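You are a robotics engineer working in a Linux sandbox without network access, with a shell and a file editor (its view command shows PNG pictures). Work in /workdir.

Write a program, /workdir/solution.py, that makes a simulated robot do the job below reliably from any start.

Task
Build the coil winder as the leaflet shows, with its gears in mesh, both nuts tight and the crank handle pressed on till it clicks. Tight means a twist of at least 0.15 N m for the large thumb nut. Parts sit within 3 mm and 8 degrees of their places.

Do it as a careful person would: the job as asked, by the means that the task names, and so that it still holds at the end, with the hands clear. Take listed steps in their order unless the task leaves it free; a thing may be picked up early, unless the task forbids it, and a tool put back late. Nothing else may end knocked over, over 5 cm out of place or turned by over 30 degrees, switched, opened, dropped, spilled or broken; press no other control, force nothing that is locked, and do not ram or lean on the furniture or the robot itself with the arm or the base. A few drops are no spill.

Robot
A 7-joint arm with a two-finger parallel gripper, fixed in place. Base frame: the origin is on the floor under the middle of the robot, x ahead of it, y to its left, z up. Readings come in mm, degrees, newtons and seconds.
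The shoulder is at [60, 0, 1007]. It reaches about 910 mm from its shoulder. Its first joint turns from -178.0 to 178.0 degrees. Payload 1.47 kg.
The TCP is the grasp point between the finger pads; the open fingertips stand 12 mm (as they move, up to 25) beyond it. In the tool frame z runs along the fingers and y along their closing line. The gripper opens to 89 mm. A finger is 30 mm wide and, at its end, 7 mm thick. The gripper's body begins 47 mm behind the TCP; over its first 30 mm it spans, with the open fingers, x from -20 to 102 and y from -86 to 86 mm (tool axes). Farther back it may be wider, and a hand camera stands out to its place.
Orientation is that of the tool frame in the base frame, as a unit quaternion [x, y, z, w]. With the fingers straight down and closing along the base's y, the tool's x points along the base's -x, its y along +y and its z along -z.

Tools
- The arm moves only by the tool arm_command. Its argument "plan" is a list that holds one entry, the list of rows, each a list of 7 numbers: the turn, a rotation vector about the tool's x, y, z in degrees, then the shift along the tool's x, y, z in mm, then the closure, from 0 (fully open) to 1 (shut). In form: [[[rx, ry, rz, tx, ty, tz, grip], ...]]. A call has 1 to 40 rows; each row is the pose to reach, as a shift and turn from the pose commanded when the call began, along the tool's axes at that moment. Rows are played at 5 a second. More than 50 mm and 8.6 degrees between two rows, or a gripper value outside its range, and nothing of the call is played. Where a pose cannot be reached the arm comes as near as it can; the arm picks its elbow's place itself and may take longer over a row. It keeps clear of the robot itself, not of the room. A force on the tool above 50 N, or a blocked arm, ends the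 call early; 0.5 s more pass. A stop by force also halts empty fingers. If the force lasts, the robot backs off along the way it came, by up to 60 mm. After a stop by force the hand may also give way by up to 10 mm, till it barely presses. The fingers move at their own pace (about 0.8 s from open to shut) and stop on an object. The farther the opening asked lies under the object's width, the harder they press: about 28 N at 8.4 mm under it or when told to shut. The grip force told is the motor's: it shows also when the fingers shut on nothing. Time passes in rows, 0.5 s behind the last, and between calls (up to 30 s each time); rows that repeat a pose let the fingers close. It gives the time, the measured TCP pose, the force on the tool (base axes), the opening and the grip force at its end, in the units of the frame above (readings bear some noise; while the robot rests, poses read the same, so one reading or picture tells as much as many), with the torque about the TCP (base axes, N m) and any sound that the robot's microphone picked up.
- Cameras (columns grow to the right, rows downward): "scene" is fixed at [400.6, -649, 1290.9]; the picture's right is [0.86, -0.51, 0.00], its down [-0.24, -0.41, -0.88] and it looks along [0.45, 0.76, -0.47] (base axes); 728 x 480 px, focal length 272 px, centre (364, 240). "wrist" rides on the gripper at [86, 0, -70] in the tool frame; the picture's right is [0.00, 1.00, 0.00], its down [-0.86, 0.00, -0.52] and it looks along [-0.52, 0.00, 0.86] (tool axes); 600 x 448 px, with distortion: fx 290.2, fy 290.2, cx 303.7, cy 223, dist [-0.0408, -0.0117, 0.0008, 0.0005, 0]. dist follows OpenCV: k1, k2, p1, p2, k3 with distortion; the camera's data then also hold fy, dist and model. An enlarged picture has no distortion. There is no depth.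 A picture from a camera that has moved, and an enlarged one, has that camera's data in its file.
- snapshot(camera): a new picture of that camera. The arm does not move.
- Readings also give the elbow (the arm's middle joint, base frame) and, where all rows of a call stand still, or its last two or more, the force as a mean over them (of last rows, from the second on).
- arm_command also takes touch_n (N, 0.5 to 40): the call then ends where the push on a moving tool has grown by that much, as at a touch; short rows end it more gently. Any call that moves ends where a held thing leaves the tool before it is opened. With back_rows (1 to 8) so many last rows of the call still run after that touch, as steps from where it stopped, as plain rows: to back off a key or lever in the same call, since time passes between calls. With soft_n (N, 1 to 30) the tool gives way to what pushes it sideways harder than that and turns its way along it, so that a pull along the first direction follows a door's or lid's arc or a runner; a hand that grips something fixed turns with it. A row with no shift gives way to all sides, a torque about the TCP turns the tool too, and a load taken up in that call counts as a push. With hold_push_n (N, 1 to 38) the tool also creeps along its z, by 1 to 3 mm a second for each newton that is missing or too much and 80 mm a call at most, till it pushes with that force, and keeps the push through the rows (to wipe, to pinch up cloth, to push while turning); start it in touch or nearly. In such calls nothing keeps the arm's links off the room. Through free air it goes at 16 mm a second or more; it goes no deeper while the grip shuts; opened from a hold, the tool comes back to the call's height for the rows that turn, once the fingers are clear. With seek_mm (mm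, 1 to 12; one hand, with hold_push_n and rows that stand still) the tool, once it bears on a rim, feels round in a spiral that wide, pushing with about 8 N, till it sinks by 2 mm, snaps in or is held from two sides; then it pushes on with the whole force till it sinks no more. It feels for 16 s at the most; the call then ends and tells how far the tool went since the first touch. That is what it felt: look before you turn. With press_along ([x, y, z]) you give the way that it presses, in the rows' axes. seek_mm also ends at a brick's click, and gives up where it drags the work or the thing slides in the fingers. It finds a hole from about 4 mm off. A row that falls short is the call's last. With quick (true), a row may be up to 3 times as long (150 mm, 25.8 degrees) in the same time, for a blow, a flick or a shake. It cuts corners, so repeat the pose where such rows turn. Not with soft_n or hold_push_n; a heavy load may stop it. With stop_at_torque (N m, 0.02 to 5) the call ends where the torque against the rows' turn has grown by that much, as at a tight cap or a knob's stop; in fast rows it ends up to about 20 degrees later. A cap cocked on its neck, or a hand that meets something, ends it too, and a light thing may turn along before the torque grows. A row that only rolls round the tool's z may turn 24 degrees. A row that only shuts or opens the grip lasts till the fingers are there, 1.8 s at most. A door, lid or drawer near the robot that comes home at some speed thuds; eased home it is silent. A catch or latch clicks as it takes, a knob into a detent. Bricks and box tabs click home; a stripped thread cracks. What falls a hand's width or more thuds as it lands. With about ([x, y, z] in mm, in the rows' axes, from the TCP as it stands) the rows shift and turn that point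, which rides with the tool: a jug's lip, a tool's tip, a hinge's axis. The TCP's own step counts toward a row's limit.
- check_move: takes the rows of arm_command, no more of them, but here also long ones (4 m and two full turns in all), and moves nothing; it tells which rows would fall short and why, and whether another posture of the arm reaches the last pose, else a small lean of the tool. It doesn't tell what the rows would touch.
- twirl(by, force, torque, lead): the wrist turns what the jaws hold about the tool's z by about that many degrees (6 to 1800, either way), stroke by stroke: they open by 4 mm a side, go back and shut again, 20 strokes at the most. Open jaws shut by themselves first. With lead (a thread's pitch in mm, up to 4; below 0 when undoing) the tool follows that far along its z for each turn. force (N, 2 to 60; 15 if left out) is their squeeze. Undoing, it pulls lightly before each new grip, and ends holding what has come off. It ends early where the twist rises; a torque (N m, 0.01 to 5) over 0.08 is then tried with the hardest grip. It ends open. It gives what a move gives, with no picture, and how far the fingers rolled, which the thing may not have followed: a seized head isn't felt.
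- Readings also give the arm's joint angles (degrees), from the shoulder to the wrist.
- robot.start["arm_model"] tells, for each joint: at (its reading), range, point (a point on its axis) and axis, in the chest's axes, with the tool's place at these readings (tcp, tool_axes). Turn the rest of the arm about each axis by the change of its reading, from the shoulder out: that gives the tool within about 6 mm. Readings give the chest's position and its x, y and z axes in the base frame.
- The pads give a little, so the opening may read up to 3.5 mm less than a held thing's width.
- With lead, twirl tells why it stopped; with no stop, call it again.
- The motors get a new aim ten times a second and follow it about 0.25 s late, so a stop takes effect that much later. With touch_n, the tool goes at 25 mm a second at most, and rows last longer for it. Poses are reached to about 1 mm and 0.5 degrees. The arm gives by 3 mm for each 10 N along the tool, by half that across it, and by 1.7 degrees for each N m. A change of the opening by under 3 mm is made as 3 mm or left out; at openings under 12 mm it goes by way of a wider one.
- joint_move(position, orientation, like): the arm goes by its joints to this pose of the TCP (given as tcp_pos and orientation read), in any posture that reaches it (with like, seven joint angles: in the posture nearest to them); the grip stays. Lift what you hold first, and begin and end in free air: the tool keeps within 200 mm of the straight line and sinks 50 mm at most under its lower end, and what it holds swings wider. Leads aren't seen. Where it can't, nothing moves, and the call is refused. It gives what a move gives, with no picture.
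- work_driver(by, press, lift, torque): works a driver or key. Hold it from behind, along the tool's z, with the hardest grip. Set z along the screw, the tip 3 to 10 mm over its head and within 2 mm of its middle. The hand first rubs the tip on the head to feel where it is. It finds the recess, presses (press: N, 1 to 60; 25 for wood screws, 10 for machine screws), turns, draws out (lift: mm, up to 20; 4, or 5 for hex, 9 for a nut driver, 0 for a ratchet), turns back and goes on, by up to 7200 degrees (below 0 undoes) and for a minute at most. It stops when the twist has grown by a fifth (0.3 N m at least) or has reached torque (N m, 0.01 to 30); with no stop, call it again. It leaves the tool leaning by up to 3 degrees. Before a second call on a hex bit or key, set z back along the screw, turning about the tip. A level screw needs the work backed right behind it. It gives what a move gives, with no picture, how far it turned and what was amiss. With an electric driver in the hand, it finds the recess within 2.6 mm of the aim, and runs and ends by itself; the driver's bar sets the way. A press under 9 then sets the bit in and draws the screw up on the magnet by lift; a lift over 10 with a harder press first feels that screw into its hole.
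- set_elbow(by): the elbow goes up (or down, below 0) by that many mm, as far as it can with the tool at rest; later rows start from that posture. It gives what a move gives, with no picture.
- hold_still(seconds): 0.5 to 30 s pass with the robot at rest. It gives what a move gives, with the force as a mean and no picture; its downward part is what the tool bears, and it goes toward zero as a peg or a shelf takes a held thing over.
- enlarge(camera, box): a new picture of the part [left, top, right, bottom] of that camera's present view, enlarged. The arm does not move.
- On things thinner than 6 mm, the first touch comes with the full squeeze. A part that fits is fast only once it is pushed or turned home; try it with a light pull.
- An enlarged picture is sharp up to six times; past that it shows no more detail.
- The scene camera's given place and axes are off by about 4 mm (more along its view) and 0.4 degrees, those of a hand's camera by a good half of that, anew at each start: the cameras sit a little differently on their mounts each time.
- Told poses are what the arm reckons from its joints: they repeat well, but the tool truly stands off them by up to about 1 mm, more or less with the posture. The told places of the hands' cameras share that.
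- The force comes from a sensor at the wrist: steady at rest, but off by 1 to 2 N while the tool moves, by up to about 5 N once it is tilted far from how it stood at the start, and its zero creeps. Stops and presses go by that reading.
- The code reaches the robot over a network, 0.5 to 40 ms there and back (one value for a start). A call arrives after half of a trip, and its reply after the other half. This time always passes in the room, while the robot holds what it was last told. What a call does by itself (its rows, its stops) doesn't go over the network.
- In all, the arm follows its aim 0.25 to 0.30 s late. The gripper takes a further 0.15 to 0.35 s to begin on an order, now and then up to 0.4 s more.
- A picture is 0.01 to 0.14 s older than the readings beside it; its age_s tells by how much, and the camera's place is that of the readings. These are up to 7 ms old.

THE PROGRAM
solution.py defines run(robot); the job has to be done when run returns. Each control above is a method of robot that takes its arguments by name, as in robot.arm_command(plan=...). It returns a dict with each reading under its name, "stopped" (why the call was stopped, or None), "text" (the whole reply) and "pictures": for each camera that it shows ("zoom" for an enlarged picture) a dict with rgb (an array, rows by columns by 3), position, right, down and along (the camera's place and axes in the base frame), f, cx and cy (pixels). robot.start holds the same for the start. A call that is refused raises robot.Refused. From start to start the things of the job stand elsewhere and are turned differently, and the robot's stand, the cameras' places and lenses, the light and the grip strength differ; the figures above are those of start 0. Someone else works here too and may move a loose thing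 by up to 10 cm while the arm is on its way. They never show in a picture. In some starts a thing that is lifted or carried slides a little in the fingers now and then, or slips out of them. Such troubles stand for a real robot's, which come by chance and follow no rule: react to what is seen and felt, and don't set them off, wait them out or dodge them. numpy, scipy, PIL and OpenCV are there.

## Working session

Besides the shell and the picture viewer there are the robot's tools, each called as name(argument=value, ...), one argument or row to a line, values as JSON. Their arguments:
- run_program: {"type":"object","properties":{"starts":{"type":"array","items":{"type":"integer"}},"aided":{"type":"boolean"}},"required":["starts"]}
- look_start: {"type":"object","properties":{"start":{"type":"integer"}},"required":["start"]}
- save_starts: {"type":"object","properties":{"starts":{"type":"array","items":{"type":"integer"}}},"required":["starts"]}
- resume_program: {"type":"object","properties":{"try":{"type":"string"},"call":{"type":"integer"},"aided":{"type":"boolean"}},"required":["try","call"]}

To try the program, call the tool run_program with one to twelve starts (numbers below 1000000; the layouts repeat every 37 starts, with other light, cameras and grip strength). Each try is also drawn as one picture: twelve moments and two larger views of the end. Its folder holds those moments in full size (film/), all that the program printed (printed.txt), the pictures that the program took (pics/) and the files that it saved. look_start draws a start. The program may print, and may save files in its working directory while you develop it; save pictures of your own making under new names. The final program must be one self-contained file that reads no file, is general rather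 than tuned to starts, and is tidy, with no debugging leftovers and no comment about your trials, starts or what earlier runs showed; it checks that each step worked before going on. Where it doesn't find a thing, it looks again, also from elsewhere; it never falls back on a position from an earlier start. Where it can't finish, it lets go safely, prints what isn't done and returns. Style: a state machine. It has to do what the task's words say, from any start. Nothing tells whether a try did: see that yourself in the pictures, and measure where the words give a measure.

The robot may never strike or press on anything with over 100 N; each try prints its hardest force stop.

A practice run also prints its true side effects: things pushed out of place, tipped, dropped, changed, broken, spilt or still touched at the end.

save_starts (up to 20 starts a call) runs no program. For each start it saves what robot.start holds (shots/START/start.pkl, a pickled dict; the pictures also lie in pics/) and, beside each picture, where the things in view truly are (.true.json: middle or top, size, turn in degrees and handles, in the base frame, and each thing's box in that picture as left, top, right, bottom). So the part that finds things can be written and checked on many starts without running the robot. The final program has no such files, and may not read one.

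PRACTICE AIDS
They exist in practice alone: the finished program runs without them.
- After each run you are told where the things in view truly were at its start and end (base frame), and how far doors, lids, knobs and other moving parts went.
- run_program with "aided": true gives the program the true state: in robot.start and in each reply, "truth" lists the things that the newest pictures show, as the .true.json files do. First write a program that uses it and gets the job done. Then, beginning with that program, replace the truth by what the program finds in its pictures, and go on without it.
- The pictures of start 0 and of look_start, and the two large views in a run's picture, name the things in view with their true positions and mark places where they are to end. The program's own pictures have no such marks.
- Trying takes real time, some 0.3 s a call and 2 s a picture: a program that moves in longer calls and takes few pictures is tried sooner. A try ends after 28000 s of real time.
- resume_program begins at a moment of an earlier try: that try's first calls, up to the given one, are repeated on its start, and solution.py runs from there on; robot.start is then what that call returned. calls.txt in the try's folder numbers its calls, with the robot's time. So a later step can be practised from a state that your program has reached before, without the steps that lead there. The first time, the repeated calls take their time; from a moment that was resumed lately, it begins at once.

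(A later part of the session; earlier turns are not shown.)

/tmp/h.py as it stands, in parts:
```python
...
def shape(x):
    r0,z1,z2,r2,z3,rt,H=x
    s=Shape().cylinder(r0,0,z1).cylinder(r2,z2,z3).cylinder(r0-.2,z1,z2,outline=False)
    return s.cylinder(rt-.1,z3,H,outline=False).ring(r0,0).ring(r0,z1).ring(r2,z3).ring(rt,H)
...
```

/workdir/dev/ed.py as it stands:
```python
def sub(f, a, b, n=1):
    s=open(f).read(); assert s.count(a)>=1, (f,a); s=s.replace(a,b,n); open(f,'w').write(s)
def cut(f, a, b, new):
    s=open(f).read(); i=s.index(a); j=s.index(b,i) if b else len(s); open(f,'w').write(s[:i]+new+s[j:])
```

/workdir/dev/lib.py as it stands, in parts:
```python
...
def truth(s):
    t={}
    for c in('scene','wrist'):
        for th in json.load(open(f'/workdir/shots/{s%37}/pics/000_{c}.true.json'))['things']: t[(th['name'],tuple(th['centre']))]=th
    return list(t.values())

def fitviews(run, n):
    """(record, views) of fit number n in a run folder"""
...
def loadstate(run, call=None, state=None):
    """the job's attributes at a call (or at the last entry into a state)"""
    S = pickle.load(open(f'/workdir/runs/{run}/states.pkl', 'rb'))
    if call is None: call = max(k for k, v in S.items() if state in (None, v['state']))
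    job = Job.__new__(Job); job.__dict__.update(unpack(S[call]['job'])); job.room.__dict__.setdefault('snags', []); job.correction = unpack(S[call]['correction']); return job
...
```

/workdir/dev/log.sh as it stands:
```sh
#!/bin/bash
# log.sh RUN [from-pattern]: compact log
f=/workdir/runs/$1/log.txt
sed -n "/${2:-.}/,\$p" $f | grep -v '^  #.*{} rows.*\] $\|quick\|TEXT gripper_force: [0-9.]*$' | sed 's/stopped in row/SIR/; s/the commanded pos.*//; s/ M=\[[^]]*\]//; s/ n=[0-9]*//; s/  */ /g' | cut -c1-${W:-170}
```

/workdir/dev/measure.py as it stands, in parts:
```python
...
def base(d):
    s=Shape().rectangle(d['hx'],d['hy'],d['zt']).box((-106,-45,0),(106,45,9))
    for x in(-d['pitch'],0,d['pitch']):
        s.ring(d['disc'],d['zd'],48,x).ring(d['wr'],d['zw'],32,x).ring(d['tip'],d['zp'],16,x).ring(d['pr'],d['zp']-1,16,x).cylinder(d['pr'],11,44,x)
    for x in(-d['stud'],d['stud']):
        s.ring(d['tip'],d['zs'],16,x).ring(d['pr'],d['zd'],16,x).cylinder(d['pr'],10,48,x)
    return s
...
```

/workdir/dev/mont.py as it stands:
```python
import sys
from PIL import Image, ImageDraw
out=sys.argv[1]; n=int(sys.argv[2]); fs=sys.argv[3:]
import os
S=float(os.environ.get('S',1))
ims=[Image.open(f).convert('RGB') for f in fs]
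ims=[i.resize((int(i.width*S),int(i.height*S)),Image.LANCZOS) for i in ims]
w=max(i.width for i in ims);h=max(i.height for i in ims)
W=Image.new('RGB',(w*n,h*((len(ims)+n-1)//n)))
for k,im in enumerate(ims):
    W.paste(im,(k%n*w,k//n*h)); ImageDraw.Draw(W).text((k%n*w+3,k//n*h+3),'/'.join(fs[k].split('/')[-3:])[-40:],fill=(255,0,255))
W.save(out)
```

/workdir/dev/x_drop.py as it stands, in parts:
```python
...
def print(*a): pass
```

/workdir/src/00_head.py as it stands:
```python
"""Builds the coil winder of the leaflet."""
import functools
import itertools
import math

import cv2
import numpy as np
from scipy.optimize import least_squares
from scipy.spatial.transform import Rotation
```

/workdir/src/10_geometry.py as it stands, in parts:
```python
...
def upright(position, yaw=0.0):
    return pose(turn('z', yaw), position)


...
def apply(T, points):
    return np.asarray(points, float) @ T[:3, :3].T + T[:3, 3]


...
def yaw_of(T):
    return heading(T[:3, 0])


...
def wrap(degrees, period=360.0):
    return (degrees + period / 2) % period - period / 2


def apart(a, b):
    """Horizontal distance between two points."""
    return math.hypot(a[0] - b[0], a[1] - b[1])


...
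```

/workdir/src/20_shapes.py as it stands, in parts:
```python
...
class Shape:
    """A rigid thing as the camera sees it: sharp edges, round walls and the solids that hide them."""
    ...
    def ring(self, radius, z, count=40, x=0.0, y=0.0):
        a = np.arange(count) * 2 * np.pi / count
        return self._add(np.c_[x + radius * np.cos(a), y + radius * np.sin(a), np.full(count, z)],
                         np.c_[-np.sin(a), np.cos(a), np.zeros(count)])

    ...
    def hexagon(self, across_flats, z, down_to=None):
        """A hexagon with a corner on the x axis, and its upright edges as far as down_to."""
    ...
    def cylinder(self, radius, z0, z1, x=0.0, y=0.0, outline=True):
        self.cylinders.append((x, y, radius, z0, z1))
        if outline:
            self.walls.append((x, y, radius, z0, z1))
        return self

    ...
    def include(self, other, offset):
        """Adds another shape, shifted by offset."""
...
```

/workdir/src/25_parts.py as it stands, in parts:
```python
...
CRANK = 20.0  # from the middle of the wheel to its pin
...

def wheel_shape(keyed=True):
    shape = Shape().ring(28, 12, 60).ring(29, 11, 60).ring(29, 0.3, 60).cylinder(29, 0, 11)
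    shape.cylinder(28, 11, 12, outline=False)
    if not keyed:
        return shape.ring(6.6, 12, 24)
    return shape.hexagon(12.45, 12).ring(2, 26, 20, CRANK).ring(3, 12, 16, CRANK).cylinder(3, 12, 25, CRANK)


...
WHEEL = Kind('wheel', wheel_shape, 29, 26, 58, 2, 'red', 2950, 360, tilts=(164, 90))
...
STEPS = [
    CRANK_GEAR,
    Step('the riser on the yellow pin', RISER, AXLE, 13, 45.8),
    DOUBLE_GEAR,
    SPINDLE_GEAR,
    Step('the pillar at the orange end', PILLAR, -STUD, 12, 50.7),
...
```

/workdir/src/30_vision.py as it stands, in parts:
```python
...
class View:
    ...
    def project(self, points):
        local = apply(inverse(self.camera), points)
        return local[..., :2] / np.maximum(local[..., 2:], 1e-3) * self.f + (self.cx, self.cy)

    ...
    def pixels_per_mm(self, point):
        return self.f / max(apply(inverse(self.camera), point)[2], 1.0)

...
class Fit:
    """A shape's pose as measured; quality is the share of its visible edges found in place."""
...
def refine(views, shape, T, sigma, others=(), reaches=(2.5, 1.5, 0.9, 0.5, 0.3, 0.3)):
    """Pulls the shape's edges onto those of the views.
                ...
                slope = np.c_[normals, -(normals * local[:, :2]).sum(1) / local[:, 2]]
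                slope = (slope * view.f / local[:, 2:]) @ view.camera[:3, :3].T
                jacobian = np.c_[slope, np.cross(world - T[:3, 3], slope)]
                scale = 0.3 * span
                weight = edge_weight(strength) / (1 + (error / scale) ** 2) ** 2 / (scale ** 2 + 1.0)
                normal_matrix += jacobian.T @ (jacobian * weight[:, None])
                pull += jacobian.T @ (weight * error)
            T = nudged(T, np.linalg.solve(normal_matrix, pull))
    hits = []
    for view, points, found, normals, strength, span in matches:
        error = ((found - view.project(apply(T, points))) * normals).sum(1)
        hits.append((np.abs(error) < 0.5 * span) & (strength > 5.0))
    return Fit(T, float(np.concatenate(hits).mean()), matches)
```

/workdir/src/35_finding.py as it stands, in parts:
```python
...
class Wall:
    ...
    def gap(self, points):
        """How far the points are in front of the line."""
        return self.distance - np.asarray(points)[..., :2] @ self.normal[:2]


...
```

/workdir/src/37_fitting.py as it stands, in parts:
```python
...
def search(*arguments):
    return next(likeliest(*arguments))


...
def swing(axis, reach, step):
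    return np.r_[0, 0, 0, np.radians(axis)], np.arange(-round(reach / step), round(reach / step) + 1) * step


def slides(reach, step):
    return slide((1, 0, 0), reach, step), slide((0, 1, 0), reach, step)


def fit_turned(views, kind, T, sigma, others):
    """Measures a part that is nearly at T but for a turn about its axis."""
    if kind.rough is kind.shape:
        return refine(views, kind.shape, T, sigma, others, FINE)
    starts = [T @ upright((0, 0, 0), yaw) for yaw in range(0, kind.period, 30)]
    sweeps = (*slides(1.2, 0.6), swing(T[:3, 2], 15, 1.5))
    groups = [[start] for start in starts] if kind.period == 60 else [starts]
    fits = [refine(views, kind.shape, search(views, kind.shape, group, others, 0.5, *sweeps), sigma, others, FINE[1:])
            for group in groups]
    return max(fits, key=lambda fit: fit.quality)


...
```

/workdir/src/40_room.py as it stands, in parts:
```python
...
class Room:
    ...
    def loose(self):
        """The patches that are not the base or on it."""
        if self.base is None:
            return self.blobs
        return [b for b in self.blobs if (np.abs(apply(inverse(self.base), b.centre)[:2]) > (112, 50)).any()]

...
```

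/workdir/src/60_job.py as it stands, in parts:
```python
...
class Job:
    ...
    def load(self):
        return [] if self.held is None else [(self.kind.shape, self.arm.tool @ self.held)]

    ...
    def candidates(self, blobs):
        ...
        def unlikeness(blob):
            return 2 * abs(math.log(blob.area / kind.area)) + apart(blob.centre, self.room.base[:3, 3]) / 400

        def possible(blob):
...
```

```bash
cd /workdir && for s in 46 49; do W=190 dev/log.sh 029_start$s "aim the handle" | grep  "== .*\(aim\|check\)\|fit_turned" | head -3; done; n=$(W=190 dev/log.sh 029_start46 "aim the handle" | grep fit_turned | head -1 | awk '{print $1}'); m=$(W=190 dev/log.sh 029_start49 "aim the handle" | grep fit_turned | head -1 | awk '{print $1}'); S=1 python3 dev/mont.py /tmp/a.png 2 runs/029_start46/${n}_fit_turned.jpg runs/029_start49/${m}_fit_turned.jpg
```

```text
== call 711 t=1062.4 aim the handle on the wheel
 fit230 fit_turned q=1.00 d=[-0.33 -0.15 0.09 -0. 0. -0.42] at=[480.29 354.42 775.49] yaw=-48.7 tilt=0.0
== call 721 t=1078.2 check the handle on the wheel
== call 549 t=874.3 aim the handle on the wheel
 fit217 fit_turned q=0.95 d=[ 0.09 0.01 0.03 0. -0. 1.45] at=[509.01 227.39 775.68] yaw=17.9 tilt=0.0
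== call 559 t=887.9 check the handle on the wheel
```

View /tmp/a.png

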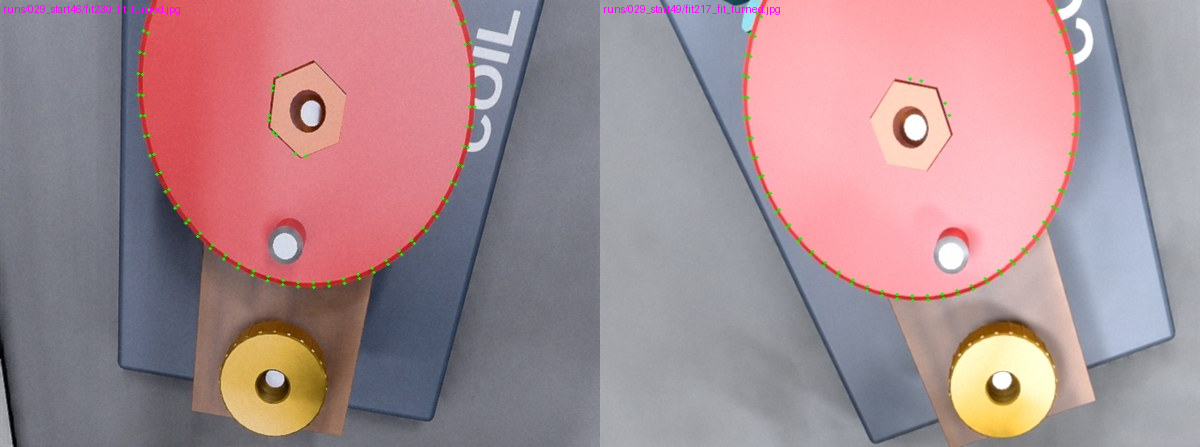

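```bash
cd /workdir && cat > /tmp/e.py <<'E'
exec(open('/workdir/dev/ed.py').read())
sub('src/25_parts.py','''def wheel_shape(keyed=True):''','''def crank_pin_shape():
    return Shape().ring(2, 26, 20, CRANK).ring(3, 12, 16, CRANK).cylinder(3, 12, 25, CRANK)


def wheel_shape(keyed=True):''')
sub('src/25_parts.py','''    return shape.hexagon(12.45, 12).ring(2, 26, 20, CRANK).ring(3, 12, 16, CRANK).cylinder(3, 12, 25, CRANK)
''','''    return shape.hexagon(12.45, 12).include(crank_pin_shape(), np.zeros(3))
''')
sub('src/37_fitting.py','''    sweeps = (*slides(1.2, 0.6), swing(T[:3, 2], 15, 1.5))
''','''    sweeps = (*slides(1.2, 0.6), swing(T[:3, 2], 15, 1.5))
    if kind is WHEEL:
        starts = [search(views, crank_pin_shape(), starts, others, 0.6, *sweeps)]
        starts[0][:3, 3] = T[:3, 3]
''')
E
python3 /tmp/e.py; cat > /tmp/t.py <<'E'
exec(open('/workdir/dev/lib.py').read())
for run in sorted(glob.glob('runs/02[89]_*')):
    run=run[5:]
    F=pickle.load(open(f'runs/{run}/fits.pkl','rb'))
    out=[]; seen=set()
    for k,r in F.items():
        if r['who']=='fit_turned' and r['sigma'][5]>1 and r['q']>0.6 and (r['step']==11 or r['step']==9 and abs(r['T'][2,3]-743)>4):
            key=tuple(r['views'][0]['told'][:3,3].round())
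            if key in seen: continue
            seen.add(key)
            rec,vs=fitviews(run,k)
            f=fit_turned(vs,WHEEL,upright(r['T'][:3,3]+(.5,-.4,.3),17),r['sigma'],())
            out.append(f"{wrap(yaw_of(f.T)-yaw_of(r['T'])):.1f}/{f.quality:.2f}")
    print(run,*out)
E
python3 /tmp/t.py; for s in 39 40; do W=170 dev/log.sh 029_start$s "locate the pillar" | grep -B12 "no way to take" | grep -v "q=0.[0-4]" | tail -12; done
```

```text
028_start13
028_start14 -0.0/0.84 -0.0/0.90 -0.1/0.96
028_start19 0.0/0.91 0.0/0.92 -0.0/0.97
028_start3 0.0/0.89 0.0/0.86 -0.0/0.89 -0.0/0.96
028_start4 0.0/0.92 0.0/0.86 0.0/0.94
028_start44 0.0/0.85 -0.0/0.91 -0.0/0.95
028_start45 -0.0/0.91 0.0/0.86 -0.0/0.93
028_start47 -0.0/0.90 0.0/0.83 -0.0/0.91 -0.0/0.99
028_start52 -0.0/0.87 0.0/0.91 -0.0/0.97
028_start53 0.0/0.87 -0.0/0.91
028_start6 -0.0/0.93 0.0/0.92 -0.0/1.00
028_start9 -0.0/0.85 0.0/0.87 0.0/0.96
029_start37 -0.0/0.82 -0.0/0.92 -0.0/0.93
029_start38 -0.0/0.89 -0.0/0.82 -0.0/0.96
029_start39 0.0/0.84 0.0/0.86 -0.0/0.89
029_start40 -0.0/0.89 -0.0/0.95 -0.1/0.95
029_start41
029_start42 0.0/0.89 -0.0/0.83 0.0/0.93
029_start43 0.0/0.93 -0.0/0.91 -0.1/0.98
029_start46 0.0/0.90 0.0/0.85 -179.5/0.95
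029_start48
029_start49 -0.0/0.85 -0.0/0.89 -151.5/0.95
029_start50 -0.0/0.88 -0.0/0.92 0.1/0.95
029_start51 0.0/0.81 0.0/0.89 -0.0/0.92
 fit080 refined q=0.76 d=[-0.38 0.39 0. 0. -0. -0.06] at=[567.35 217.81 729.89] yaw=-95.7 tilt=0.0
 fit081 refined q=0.76 d=[-0.39 -0.58 0. 0. -0. -0.08] at=[567.35 217.85 729.89] yaw=-95.7 tilt=0.0
 fit082 fit_turned q=0.76 d=[ 0.19 -0.47 0.03 -0. 0. 0. ] at=[576.32 305. 741.92] yaw=74.3 tilt=0.0
 fit083 fit_turned q=0.76 d=[ 0.19 -0.48 0.67 -0. 0. 0. ] at=[576.32 304.99 741.91] yaw=74.3 tilt=0.0
over 0.031211653414288776
== call 139 t=211.0 next_step the pillar at the orange end
== call 139 t=211.0 locate the pillar at the yellow end
 fit085 fit_fallen q=0.58 d=[0.76 1.12 0.06 0.06 0.02 3.78] at=[549.43 615.78 739.06] yaw=113.5 tilt=89.9
== call 142 t=215.4 pick the pillar at the yellow end
SETBACK there is no way to take the pillar
 fit088 fit_fallen q=0.56 d=[-0.21 0.31 0.03 0. 1.24 -0.1 ] at=[749.39 236.52 739.03] yaw=179.9 tilt=91.2
== call 156 t=227.0 pick the pillar at the yellow end
SETBACK there is no way to take the pillar
== call 156 t=227.0 recover the pillar at the yellow end
 #159 hold_still {'seconds': 2} rows= t=232.2 p=[695.9, 233.0, 828.4] F=[-0.2, 0.3, -0.1] w=31.6 q=[18, 50, 4, 65, -3, 65, 22] 
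 TEXT [None] mean force: [-0.17, 0.4, -0.08] | gripper_force: 0.1
== call 160 t=232.2 locate the pillar at the yellow end
 fit090 fit_fallen q=0.64 d=[-0.27 0.2 -0.01 0. 1.49 -0.17] at=[749.55 116.01 738.99] yaw=179.8 tilt=91.5
 fit091 fit_fallen q=0.58 d=[-0.25 0.05 -0.01 0. 1.5 -0.15] at=[749.57 121.87 738.99] yaw=179.8 tilt=91.5
 fit092 fit_fallen q=0.59 d=[-0.26 -0.07 -0.01 0. 1.5 -0.1 ] at=[749.56 118.75 738.99] yaw=179.9 tilt=91.5
== call 163 t=234.7 pick the pillar at the yellow end
SETBACK there is no way to take the pillar
```

```bash
cd /workdir && S=0.7 python3 dev/mont.py /tmp/a.png 3 runs/029_start39/fit085*.jpg runs/029_start40/fit088*.jpg runs/029_start40/fit090*.jpg; cat > /tmp/t.py <<'E'
exec(open('/workdir/dev/lib.py').read())
for run,call in (('029_start39',139),('029_start40',160),('029_start40',12)):
    try: job=loadstate(run,call)
    except Exception: continue
    print(run,job.room.wall.distance,[(b.centre[:2].round().tolist(),round(b.area),round(b.length),round(b.width),round(float(b.doubt),1),round(job.room.wall.gap(b.centre))) for b in job.room.loose() if b.colour=='white'])
W=('crank gear', 'double gear', 'spindle gear', 'purple riser', 'walnut', 'white pillar', 'red hand', 'blue bobbin', 'large thumb', 'crank handle')
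g=[]
for run in sorted(glob.glob('runs/02[89]_*')):
    s=int(run.split('start')[1]); job=loadstate(run[5:]); 
    g.append(sorted((round(job.room.wall.gap(np.array(t['centre']))),t['name'].split()[-1]) for t in truth(s) if any(w in t['name'] for w in W))[0])
print(g)
E
python3 /tmp/t.py
```

```text
029_start39 675.0 [([374.0, 614.0], 408, 55, 16, 0.2, 301), ([555.0, 617.0], 303, 31, 17, 0.4, 120), ([424.0, -347.0], 144, 14, 13, 0.7, 251), ([424.0, -391.0], 145, 14, 13, 0.8, 251), ([416.0, 530.0], 445, 30, 19, 0.9, 259), ([424.0, -435.0], 156, 14, 14, 0.9, 251), ([669.0, -108.0], 127, 18, 12, 2.2, 6), ([664.0, -165.0], 392, 43, 24, 2.3, 11), ([666.0, -226.0], 320, 24, 17, 2.3, 9), ([666.0, -277.0], 320, 22, 22, 2.4, 9), ([669.0, 73.0], 135, 20, 10, 2.5, 6), ([429.0, -478.0], 131, 14, 12, 3.2, 246), ([499.0, 203.0], 965, 53, 27, 3.5, 176)]
029_start40 777.0 [([662.0, 439.0], 131, 15, 12, 0.1, 117), ([525.0, -252.0], 118, 13, 12, 0.4, 251), ([525.0, -294.0], 125, 13, 13, 0.5, 251), ([524.0, -337.0], 96, 13, 13, 0.6, 251), ([524.0, -381.0], 126, 13, 12, 0.7, 251), ([638.0, 290.0], 355, 45, 13, 2.4, 140), ([758.0, 233.0], 165, 30, 11, 2.5, 20), ([766.0, 115.0], 215, 33, 12, 2.7, 12), ([485.0, 299.0], 141, 19, 11, 2.8, 293), ([478.0, -7.0], 1036, 55, 55, 2.9, 299), ([633.0, 143.0], 921, 38, 35, 3.0, 145), ([520.0, -96.0], 207, 33, 14, 3.5, 257), ([577.0, 65.0], 669, 58, 28, 3.6, 200), ([510.0, 24.0], 1066, 44, 40, 3.6, 268)]
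[(43, 'riser'), (61, 'plate'), (67, 'plate'), (66, 'plate'), (33, 'pillar'), (60, 'pillar'), (58, 'plate'), (43, 'riser'), (64, 'gear'), (81, 'pillar'), (59, 'plate'), (46, 'plate'), (78, 'plate'), (39, 'pillar'), (74, 'gear'), (67, 'plate'), (40, 'pillar'), (73, 'plate'), (59, 'plate'), (48, 'plate'), (61, 'pillar'), (53, 'plate'), (53, 'riser'), (55, 'plate')]
```

View /tmp/a.png

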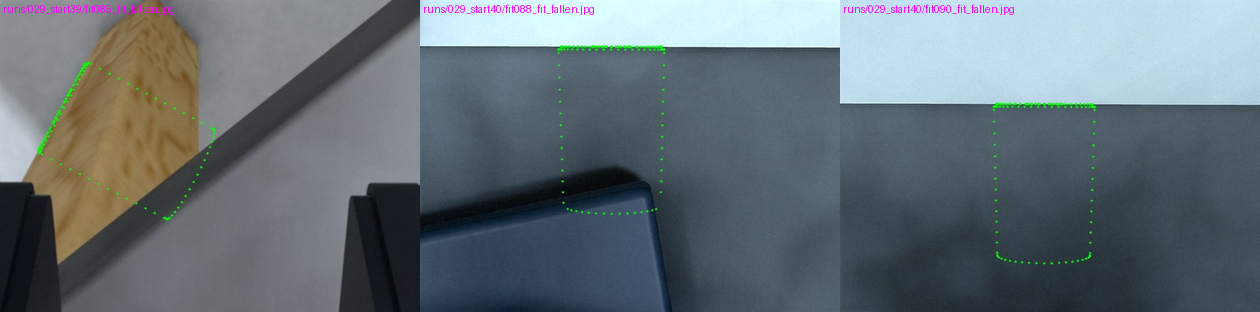

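```bash
cd /workdir && cat > /tmp/t.py <<'E'
exec(open('/workdir/dev/lib.py').read())
import collections
def q2(fit):
    H=[];W=[]
    for view, points, found, normals, strength, span in fit.matches:
        px=view.project(apply(fit.T, points))
        error = ((found - px) * normals).sum(1)
        H.append((np.abs(error) < 0.5 * span) & (strength > 5.0))
        d=np.linalg.norm(px[:,None]-px[None],axis=-1)/view.pixels_per_mm(fit.T[:3,3])
        W.append(1/np.maximum(1-d/1.5,0).sum(1))
    return float(np.average(np.concatenate(H),weights=np.concatenate(W)))
R=collections.defaultdict(list)
for run in sorted(glob.glob('runs/029_*'))+['runs/027_start49','runs/027_start45']:
    run=run[5:]
    F=pickle.load(open(f'runs/{run}/fits.pkl','rb'))
    for k,r in F.items():
        kind=STEPS[r['step']].kind
        if r['who']=='fit_fallen' and r['q']>0.42 or r['who']=='fit_turned' and r['T'][2,3]<733 and kind.plain and r['q']>0.42 and r['sigma'][2]==1.0:
            rec,vs=fitviews(run,k)
            if not vs: continue
            f=refine(vs,kind.shape if r['who']=='fit_turned' else kind.rough,r['T'],r['sigma'],(),(0.3,))
            R[kind.name,r['who']].append((round(f.quality,2),round(q2(f),2),run[-2:]+'#'+str(k)))
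for k,v in R.items():
    v.sort(); print(k,len(v),' '.join(f'{a}>{b}({c})' if a<0.7 else f'{a}>{b}' for a,b,c in (v if len(v)<22 else v[:14]+v[14::4])))
E
python3 /tmp/t.py
```

```text
('riser', 'fit_turned') 19 0.88>0.9 0.91>0.89 0.91>0.92 0.92>0.92 0.92>0.92 0.92>0.93 0.93>0.93 0.93>0.93 0.95>0.94 0.95>0.95 0.95>0.95 0.96>0.96 0.97>0.97 0.98>0.97 0.98>0.99 0.98>0.99 0.99>0.99 0.99>0.99 0.99>0.99
('pillar', 'fit_turned') 24 0.7>0.72 0.71>0.73 0.72>0.73 0.72>0.74 0.72>0.74 0.73>0.74 0.73>0.74 0.73>0.75 0.73>0.75 0.74>0.75 0.75>0.76 0.75>0.76 0.75>0.78 0.77>0.78 0.77>0.78 0.79>0.81 0.83>0.84
('nut', 'fit_turned') 27 0.67>0.66(51#119) 0.71>0.69 0.72>0.67 0.72>0.69 0.73>0.75 0.73>0.76 0.75>0.74 0.76>0.76 0.76>0.78 0.78>0.77 0.79>0.77 0.79>0.78 0.79>0.78 0.79>0.78 0.79>0.79 0.82>0.8 0.84>0.83 0.87>0.86
('nut', 'fit_fallen') 36 0.47>0.49(42#139) 0.48>0.52(37#142) 0.49>0.51(42#137) 0.52>0.55(37#143) 0.53>0.47(51#120) 0.53>0.52(37#131) 0.55>0.54(49#60) 0.55>0.55(39#129) 0.56>0.53(39#150) 0.58>0.56(38#134) 0.58>0.57(49#132) 0.59>0.55(37#110) 0.59>0.55(37#112) 0.59>0.57(49#71) 0.6>0.55(40#138) 0.61>0.6(46#129) 0.62>0.59(50#148) 0.63>0.6(50#135) 0.67>0.62(40#153) 0.69>0.67(45#64)
('bobbin', 'fit_turned') 28 0.69>0.72(45#95) 0.72>0.75 0.72>0.76 0.73>0.77 0.73>0.78 0.75>0.77 0.75>0.78 0.75>0.78 0.76>0.78 0.76>0.78 0.76>0.79 0.76>0.79 0.76>0.8 0.78>0.8 0.78>0.81 0.91>0.89 0.92>0.91 0.95>0.94
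('handle', 'fit_fallen') 29 0.34>0.31(45#127) 0.38>0.32(49#184) 0.4>0.33(49#136) 0.41>0.34(49#132) 0.42>0.38(49#186) 0.42>0.42(42#220) 0.48>0.4(49#185) 0.57>0.53(45#147) 0.6>0.61(45#142) 0.71>0.69 0.76>0.75 0.77>0.74 0.77>0.75 0.77>0.75 0.77>0.77 0.82>0.81 0.85>0.84 0.88>0.86
('handle', 'fit_turned') 14 0.77>0.81 0.8>0.78 0.82>0.82 0.87>0.86 0.88>0.85 0.88>0.86 0.88>0.86 0.89>0.87 0.92>0.91 0.93>0.92 0.94>0.91 0.94>0.92 0.96>0.96 0.98>0.98
('pillar', 'fit_fallen') 26 0.43>0.24(40#108) 0.43>0.25(42#88) 0.44>0.17(39#90) 0.44>0.18(49#87) 0.45>0.2(51#81) 0.47>0.23(38#91) 0.47>0.26(40#106) 0.48>0.18(39#89) 0.48>0.2(39#93) 0.48>0.2(39#94) 0.48>0.2(39#95) 0.48>0.22(46#99) 0.49>0.22(38#75) 0.5>0.21(45#120) 0.5>0.23(49#92) 0.55>0.24(40#88) 0.58>0.26(39#85)
('riser', 'fit_fallen') 6 0.43>0.41(48#28) 0.54>0.48(48#27) 0.82>0.86 0.84>0.84 0.85>0.82 0.87>0.83
```

```bash
cd /workdir && cat > /tmp/e.py <<'E'
exec(open('/workdir/dev/ed.py').read())
cut('src/30_vision.py',"    hits = []\n",None,'''    hits, shares = [], []
    for view, points, found, normals, strength, span in matches:
        pixels = view.project(apply(T, points))
        hits.append((np.abs(((found - pixels) * normals).sum(1)) < 0.5 * span) & (strength > 5.0))
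        crowding = np.maximum(1 - cdist(pixels, pixels) / (1.5 * view.pixels_per_mm(T[:3, 3])), 0).sum(1)
        shares.append(1 / crowding)
    return Fit(T, float(np.average(np.concatenate(hits), weights=np.concatenate(shares))), matches)
''')
sub('src/00_head.py',"from scipy.spatial.transform","from scipy.spatial.distance import cdist\nfrom scipy.spatial.transform")
sub('src/60_job.py',"""            return 2 * abs(math.log(blob.area / kind.area)) + apart(blob.centre, self.room.base[:3, 3]) / 400
""","""            astray = apart(blob.centre, self.room.base[:3, 3]) / 400 + 2 * (self.room.wall.gap(blob.centre) < 25)
            return 2 * abs(math.log(blob.area / kind.area)) + astray
""")
E
python3 /tmp/e.py; W=200 dev/log.sh 029_start48 "pick the yellow" | grep -v "refined\|TEXT\|hold_still\|recover\|fit_turned" | head -50
```

```text
== call 135 t=216.7 pick the yellow gear on the riser
grasp 0.5 (np.float64(-57.441301444489014), np.float64(4.0)) False 0.0003462028448782661
 #137 {'touch_n': 6} rows=13 t=221.6 p=[544.0, 344.5, 768.3] F=[0.1, 0.3, 0.1] w=29.6 q=[35, 37, 2, 100, -7, 41, 63] 
 fit062 pick q=0.78 d=[-0.23 -0.23 -0.36 0. -0. 0.04] at=[545.18 343.7 729.87] yaw=18.0 tilt=0.0
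 TRUTH yellow spindle gear [543.0, 294.0, 741.0] yaw 132.0 tilt 109
 #142 {} rows=7 t=226.8 p=[544.1, 344.1, 832.7] F=[0.1, 0.4, -0.1] w=0.0 q=[35, 31, 2, 98, -6, 49, 63] SIR 6: the held thing left the tool; 
SETBACK the arm stopped on its way: SIR 6: the held thing left the tool; 
== call 146 t=231.9 locate the yellow gear on the riser
outlines 0.8918918918918919 [543.25 293.55 741.24] -137.49391715614567 106.88275933346418 730.0431962098602
== call 156 t=255.8 pick the yellow gear on the riser
grasp 22.8 (np.float64(11.1119746956619), np.float64(7.062250076880254e-31)) True 106.88275933346418
 #158 {'touch_n': 6} rows=14 t=267.1 p=[548.3, 298.2, 779.9] F=[-0.4, 0.5, 0.5] w=40.8 q=[20, 34, 13, 103, -10, 44, -5] SIR 12: the force on the tool changed by as much as was asked; the commanded po
SETBACK the fingers met something on their way to the yellow gear
== call 162 t=272.4 locate the yellow gear on the riser
outlines 0.8918918918918919 [543.13 293.63 740.95] -137.6058124476953 107.01003858678975 729.7761243787276
== call 172 t=294.9 pick the yellow gear on the riser
grasp 38.3 (np.float64(10.988960342178785), np.float64(0.0)) True 107.01003858678975
 #174 {'touch_n': 6} rows=14 t=306.5 p=[548.2, 297.8, 780.1] F=[-0.1, 0.4, 0.5] w=40.8 q=[21, 34, 12, 103, -9, 44, -5] SIR 12: the force on the tool changed by as much as was asked; the commanded po
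SETBACK the fingers met something on their way to the yellow gear
== call 178 t=311.8 locate the yellow gear on the riser
outlines 0.8648648648648649 [543.09 293.41 741.24] -137.48797785527142 107.16424020150119 730.0922321346918
== call 188 t=334.3 pick the yellow gear on the riser
grasp 49.3 (np.float64(11.141305185719403), np.float64(0.0)) True 107.16424020150119
 #190 {'touch_n': 6} rows=13 t=345.5 p=[547.2, 296.9, 780.0] F=[-0.1, 0.5, -0.1] w=40.8 q=[21, 34, 11, 104, -9, 44, -5] SIR 11: the force on the tool changed by as much as was asked; the commanded po
SETBACK the fingers met something on their way to the yellow gear
== call 194 t=350.8 locate the yellow gear on the riser
outlines 0.918918918918919 [543.26 293.71 741.18] -137.77836630723834 106.7694905453247 729.9631559913668
== call 204 t=373.0 pick the yellow gear on the riser
grasp 53.8 (np.float64(10.817653919906832), np.float64(7.062250076880254e-31)) True 106.7694905453247
 #206 {'touch_n': 6} rows=14 t=384.3 p=[548.2, 298.7, 780.0] F=[0.0, 0.5, 0.6] w=40.8 q=[22, 34, 11, 103, -8, 44, -5] SIR 12: the force on the tool changed by as much as was asked; the commanded po
SETBACK the fingers met something on their way to the yellow gear
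== call 210 t=389.6 locate the yellow gear on the riser
outlines 0.918918918918919 [543.18 293.52 741.25] -137.73552572462015 107.05390119750143 730.0842165757228
== call 220 t=412.1 pick the yellow gear on the riser
grasp 61.4 (np.float64(10.87233170102752), np.float64(7.062250076880254e-31)) True 107.05390119750143
 #222 {'touch_n': 6} rows=13 t=423.4 p=[547.8, 298.3, 780.3] F=[0.1, 0.5, 0.7] w=40.8 q=[22, 34, 11, 103, -8, 44, -6] SIR 11: the force on the tool changed by as much as was asked; the commanded po
SETBACK the fingers met something on their way to the yellow gear
== call 226 t=428.7 locate the yellow gear on the riser
outlines 0.9594594594594594 [543.27 293.55 741.25] -137.66358794211243 106.73842729015392 730.0224767212031
== call 236 t=451.3 pick the yellow gear on the riser
grasp 67.3 (np.float64(10.945325102579801), np.float64(0.0)) True 106.73842729015392
 #238 {'touch_n': 6} rows=14 t=462.8 p=[548.0, 297.6, 780.0] F=[0.0, 0.1, 0.9] w=40.8 q=[22, 34, 11, 103, -8, 44, -5] SIR 12: the force on the tool changed by as much as was asked; the commanded po
SETBACK the fingers met something on their way to the yellow gear
== call 242 t=468.1 locate the yellow gear on the riser
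outlines 0.918918918918919 [543.28 293.61 741.18] -137.19588229341483 106.37152047777371 729.894683336121
== call 252 t=490.6 pick the yellow gear on the riser
grasp 75.3 (np.float64(11.403737693010697), np.float64(7.062250076880254e-31)) True 106.37152047777371
 #254 {'touch_n': 6} rows=14 t=502.1 p=[547.8, 298.0, 780.1] F=[-0.1, 0.7, 0.9] w=41.2 q=[22, 34, 11, 103, -8, 44, -6] SIR 12: the force on the tool changed by as much as was asked; the commanded po
SETBACK the fingers met something on their way to the yellow gear
== call 258 t=507.4 locate the yellow gear on the riser
```

```bash
cd /workdir && W=170 dev/log.sh 029_start41 "pick the teal" | grep  "== .*\(pick\|set_down\|survey\|aim\)\|grasp\|left the\|TRUTH\|outlines\|thud\|SETB" | head -50; cat > /tmp/t.py <<'E'
exec(open('/workdir/dev/lib.py').read())
job=loadstate('029_start41'); print(job.room.wall.distance, job.room.wall.normal)
E
python3 /tmp/t.py
```

```text
== call 73 t=121.6 pick the teal gear on the middle pin
grasp 0.1 (np.float64(12.935798603039558), np.float64(-3.531125038440127e-31)) False 0.0003183877498080057
== call 80 t=132.4 aim the teal gear on the middle pin
 TRUTH teal double gear [425.0, 430.0, 741.0] yaw -176.0 tilt 0
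 #81 {} rows=23 t=134.8 p=[434.9, 391.9, 835.6] F=[0.0, -0.2, -0.4] w=14.0 q=[27, 24, 21, 110, -11, 48, 24] SIR 9: the held thing left the tool; 
SETBACK the arm stopped on its way: SIR 9: the held thing left the tool; 
SETBACK the teal gear is not seen at its place
== call 95 t=151.6 pick the teal gear on the middle pin
grasp 0.1 (np.float64(-5.032125415817774), np.float64(0.0)) False 0.0002673361475364525
 TRUTH teal double gear [347.0, 388.0, 741.0] yaw -175.0 tilt 0
SETBACK the teal gear is no longer there
== call 107 t=167.0 pick the teal gear on the middle pin
grasp 0.1 (np.float64(-8.821407467188862), np.float64(-7.062250076880254e-31)) False 0.00032251066407843994
== call 113 t=175.9 aim the teal gear on the middle pin
 TRUTH teal double gear [368.0, 337.0, 741.0] yaw 117.0 tilt 1
 #114 {} rows=19 t=178.8 p=[387.9, 335.0, 835.9] F=[-0.1, -0.1, -0.1] w=30.8 q=[28, 11, 18, 127, -5, 42, 51] SIR 11: the held thing left the tool; 
SETBACK the arm stopped on its way: SIR 11: the held thing left the tool; 
SETBACK the teal gear is not seen at its place
== call 128 t=196.0 pick the teal gear on the middle pin
grasp 2.9 (np.float64(-51.23914878996629), np.float64(8.000000000000002)) False 0.00015155384067705641
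== call 136 t=207.6 aim the teal gear on the middle pin
outlines 0.35135135135135137 [298.62 235.73 738.21] 63.77257206708139 1.5144702993001296 721.6070349380377
== call 171 t=260.5 pick the yellow gear on the riser
grasp 0.3 (np.float64(-5.508882979759051), np.float64(4.0)) False 6.372492373363341e-05
== call 177 t=269.4 aim the yellow gear on the riser
 TRUTH yellow spindle gear [519.0, 534.0, 741.0] yaw -99.0 tilt 109
 #178 {} rows=16 t=271.7 p=[433.9, 437.8, 839.6] F=[-0.5, 0.1, -0.1] w=0.0 q=[65, 27, -16, 105, 8, 45, 20] SIR 8: the held thing left the tool; 
SETBACK the arm stopped on its way: SIR 8: the held thing left the tool; 
SETBACK the yellow gear is not seen at its place
outlines 0.8108108108108109 [520.14 533.53 741.08] 19.313693157844494 107.233032432963 729.9445175256568
== call 199 t=309.4 pick the yellow gear on the riser
grasp 22.0 (np.float64(-30.28950177602337), np.float64(14.999999999999996)) True 107.233032432963
== call 204 t=327.7 set_down the yellow gear on the riser
outlines 0.8378378378378378 [380.12 490.22 740.81] 30.736959496934475 106.84548587316009 729.6024073569989
== call 221 t=364.1 pick the yellow gear on the riser
grasp 9.1 (np.float64(-25.87727318668351), np.float64(-25.000000000000004)) True 106.84548587316009
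== call 225 t=379.4 set_down the yellow gear on the riser
 TRUTH yellow spindle gear [289.0, 446.0, 741.0] yaw 85.0 tilt 108
 #226 {} rows=30 t=381.1 p=[385.5, 490.6, 835.0] F=[0.1, 0.3, -0.5] w=0.0 q=[62, 43, -11, 75, 11, 77, 8] SIR 6: the held thing left the tool; 
SETBACK the arm stopped on its way: SIR 6: the held thing left the tool; 
 TRUTH yellow spindle gear [-394.0, 619.0, 17.0] yaw -46.0 tilt 3
 TEXT [thud, thud] mean force: [0.08, 0.53, -0.49] | gripper_force: 0.1 | heard: thud, thud
 TRUTH yellow spindle gear [-391.0, 612.0, 16.0] yaw 7.0 tilt 0
== call 230 t=386.2 survey the yellow gear on the riser
== call 272 t=466.7 survey the yellow gear on the riser
outlines 0.3108108108108108 [298.5 235.84 738.21] 18.29609533072299 0.6674044423499447 721.7980394603989
outlines 0.2972972972972973 [321.34 134.63 738.19] 91.62021815949073 1.0267440602311702 721.6944506913123
== call 330 t=582.6 survey the yellow gear on the riser
outlines 0.3108108108108108 [298.6 235.87 738.4 ] 17.9155920944389 0.3951353189001065 722.0588502151273
outlines 0.3108108108108108 [321.25 134.69 738.06] 83.90397780986297 0.6812548150431049 721.6449328069799
626.0 [ 1.   -0.01  0.  ]
```

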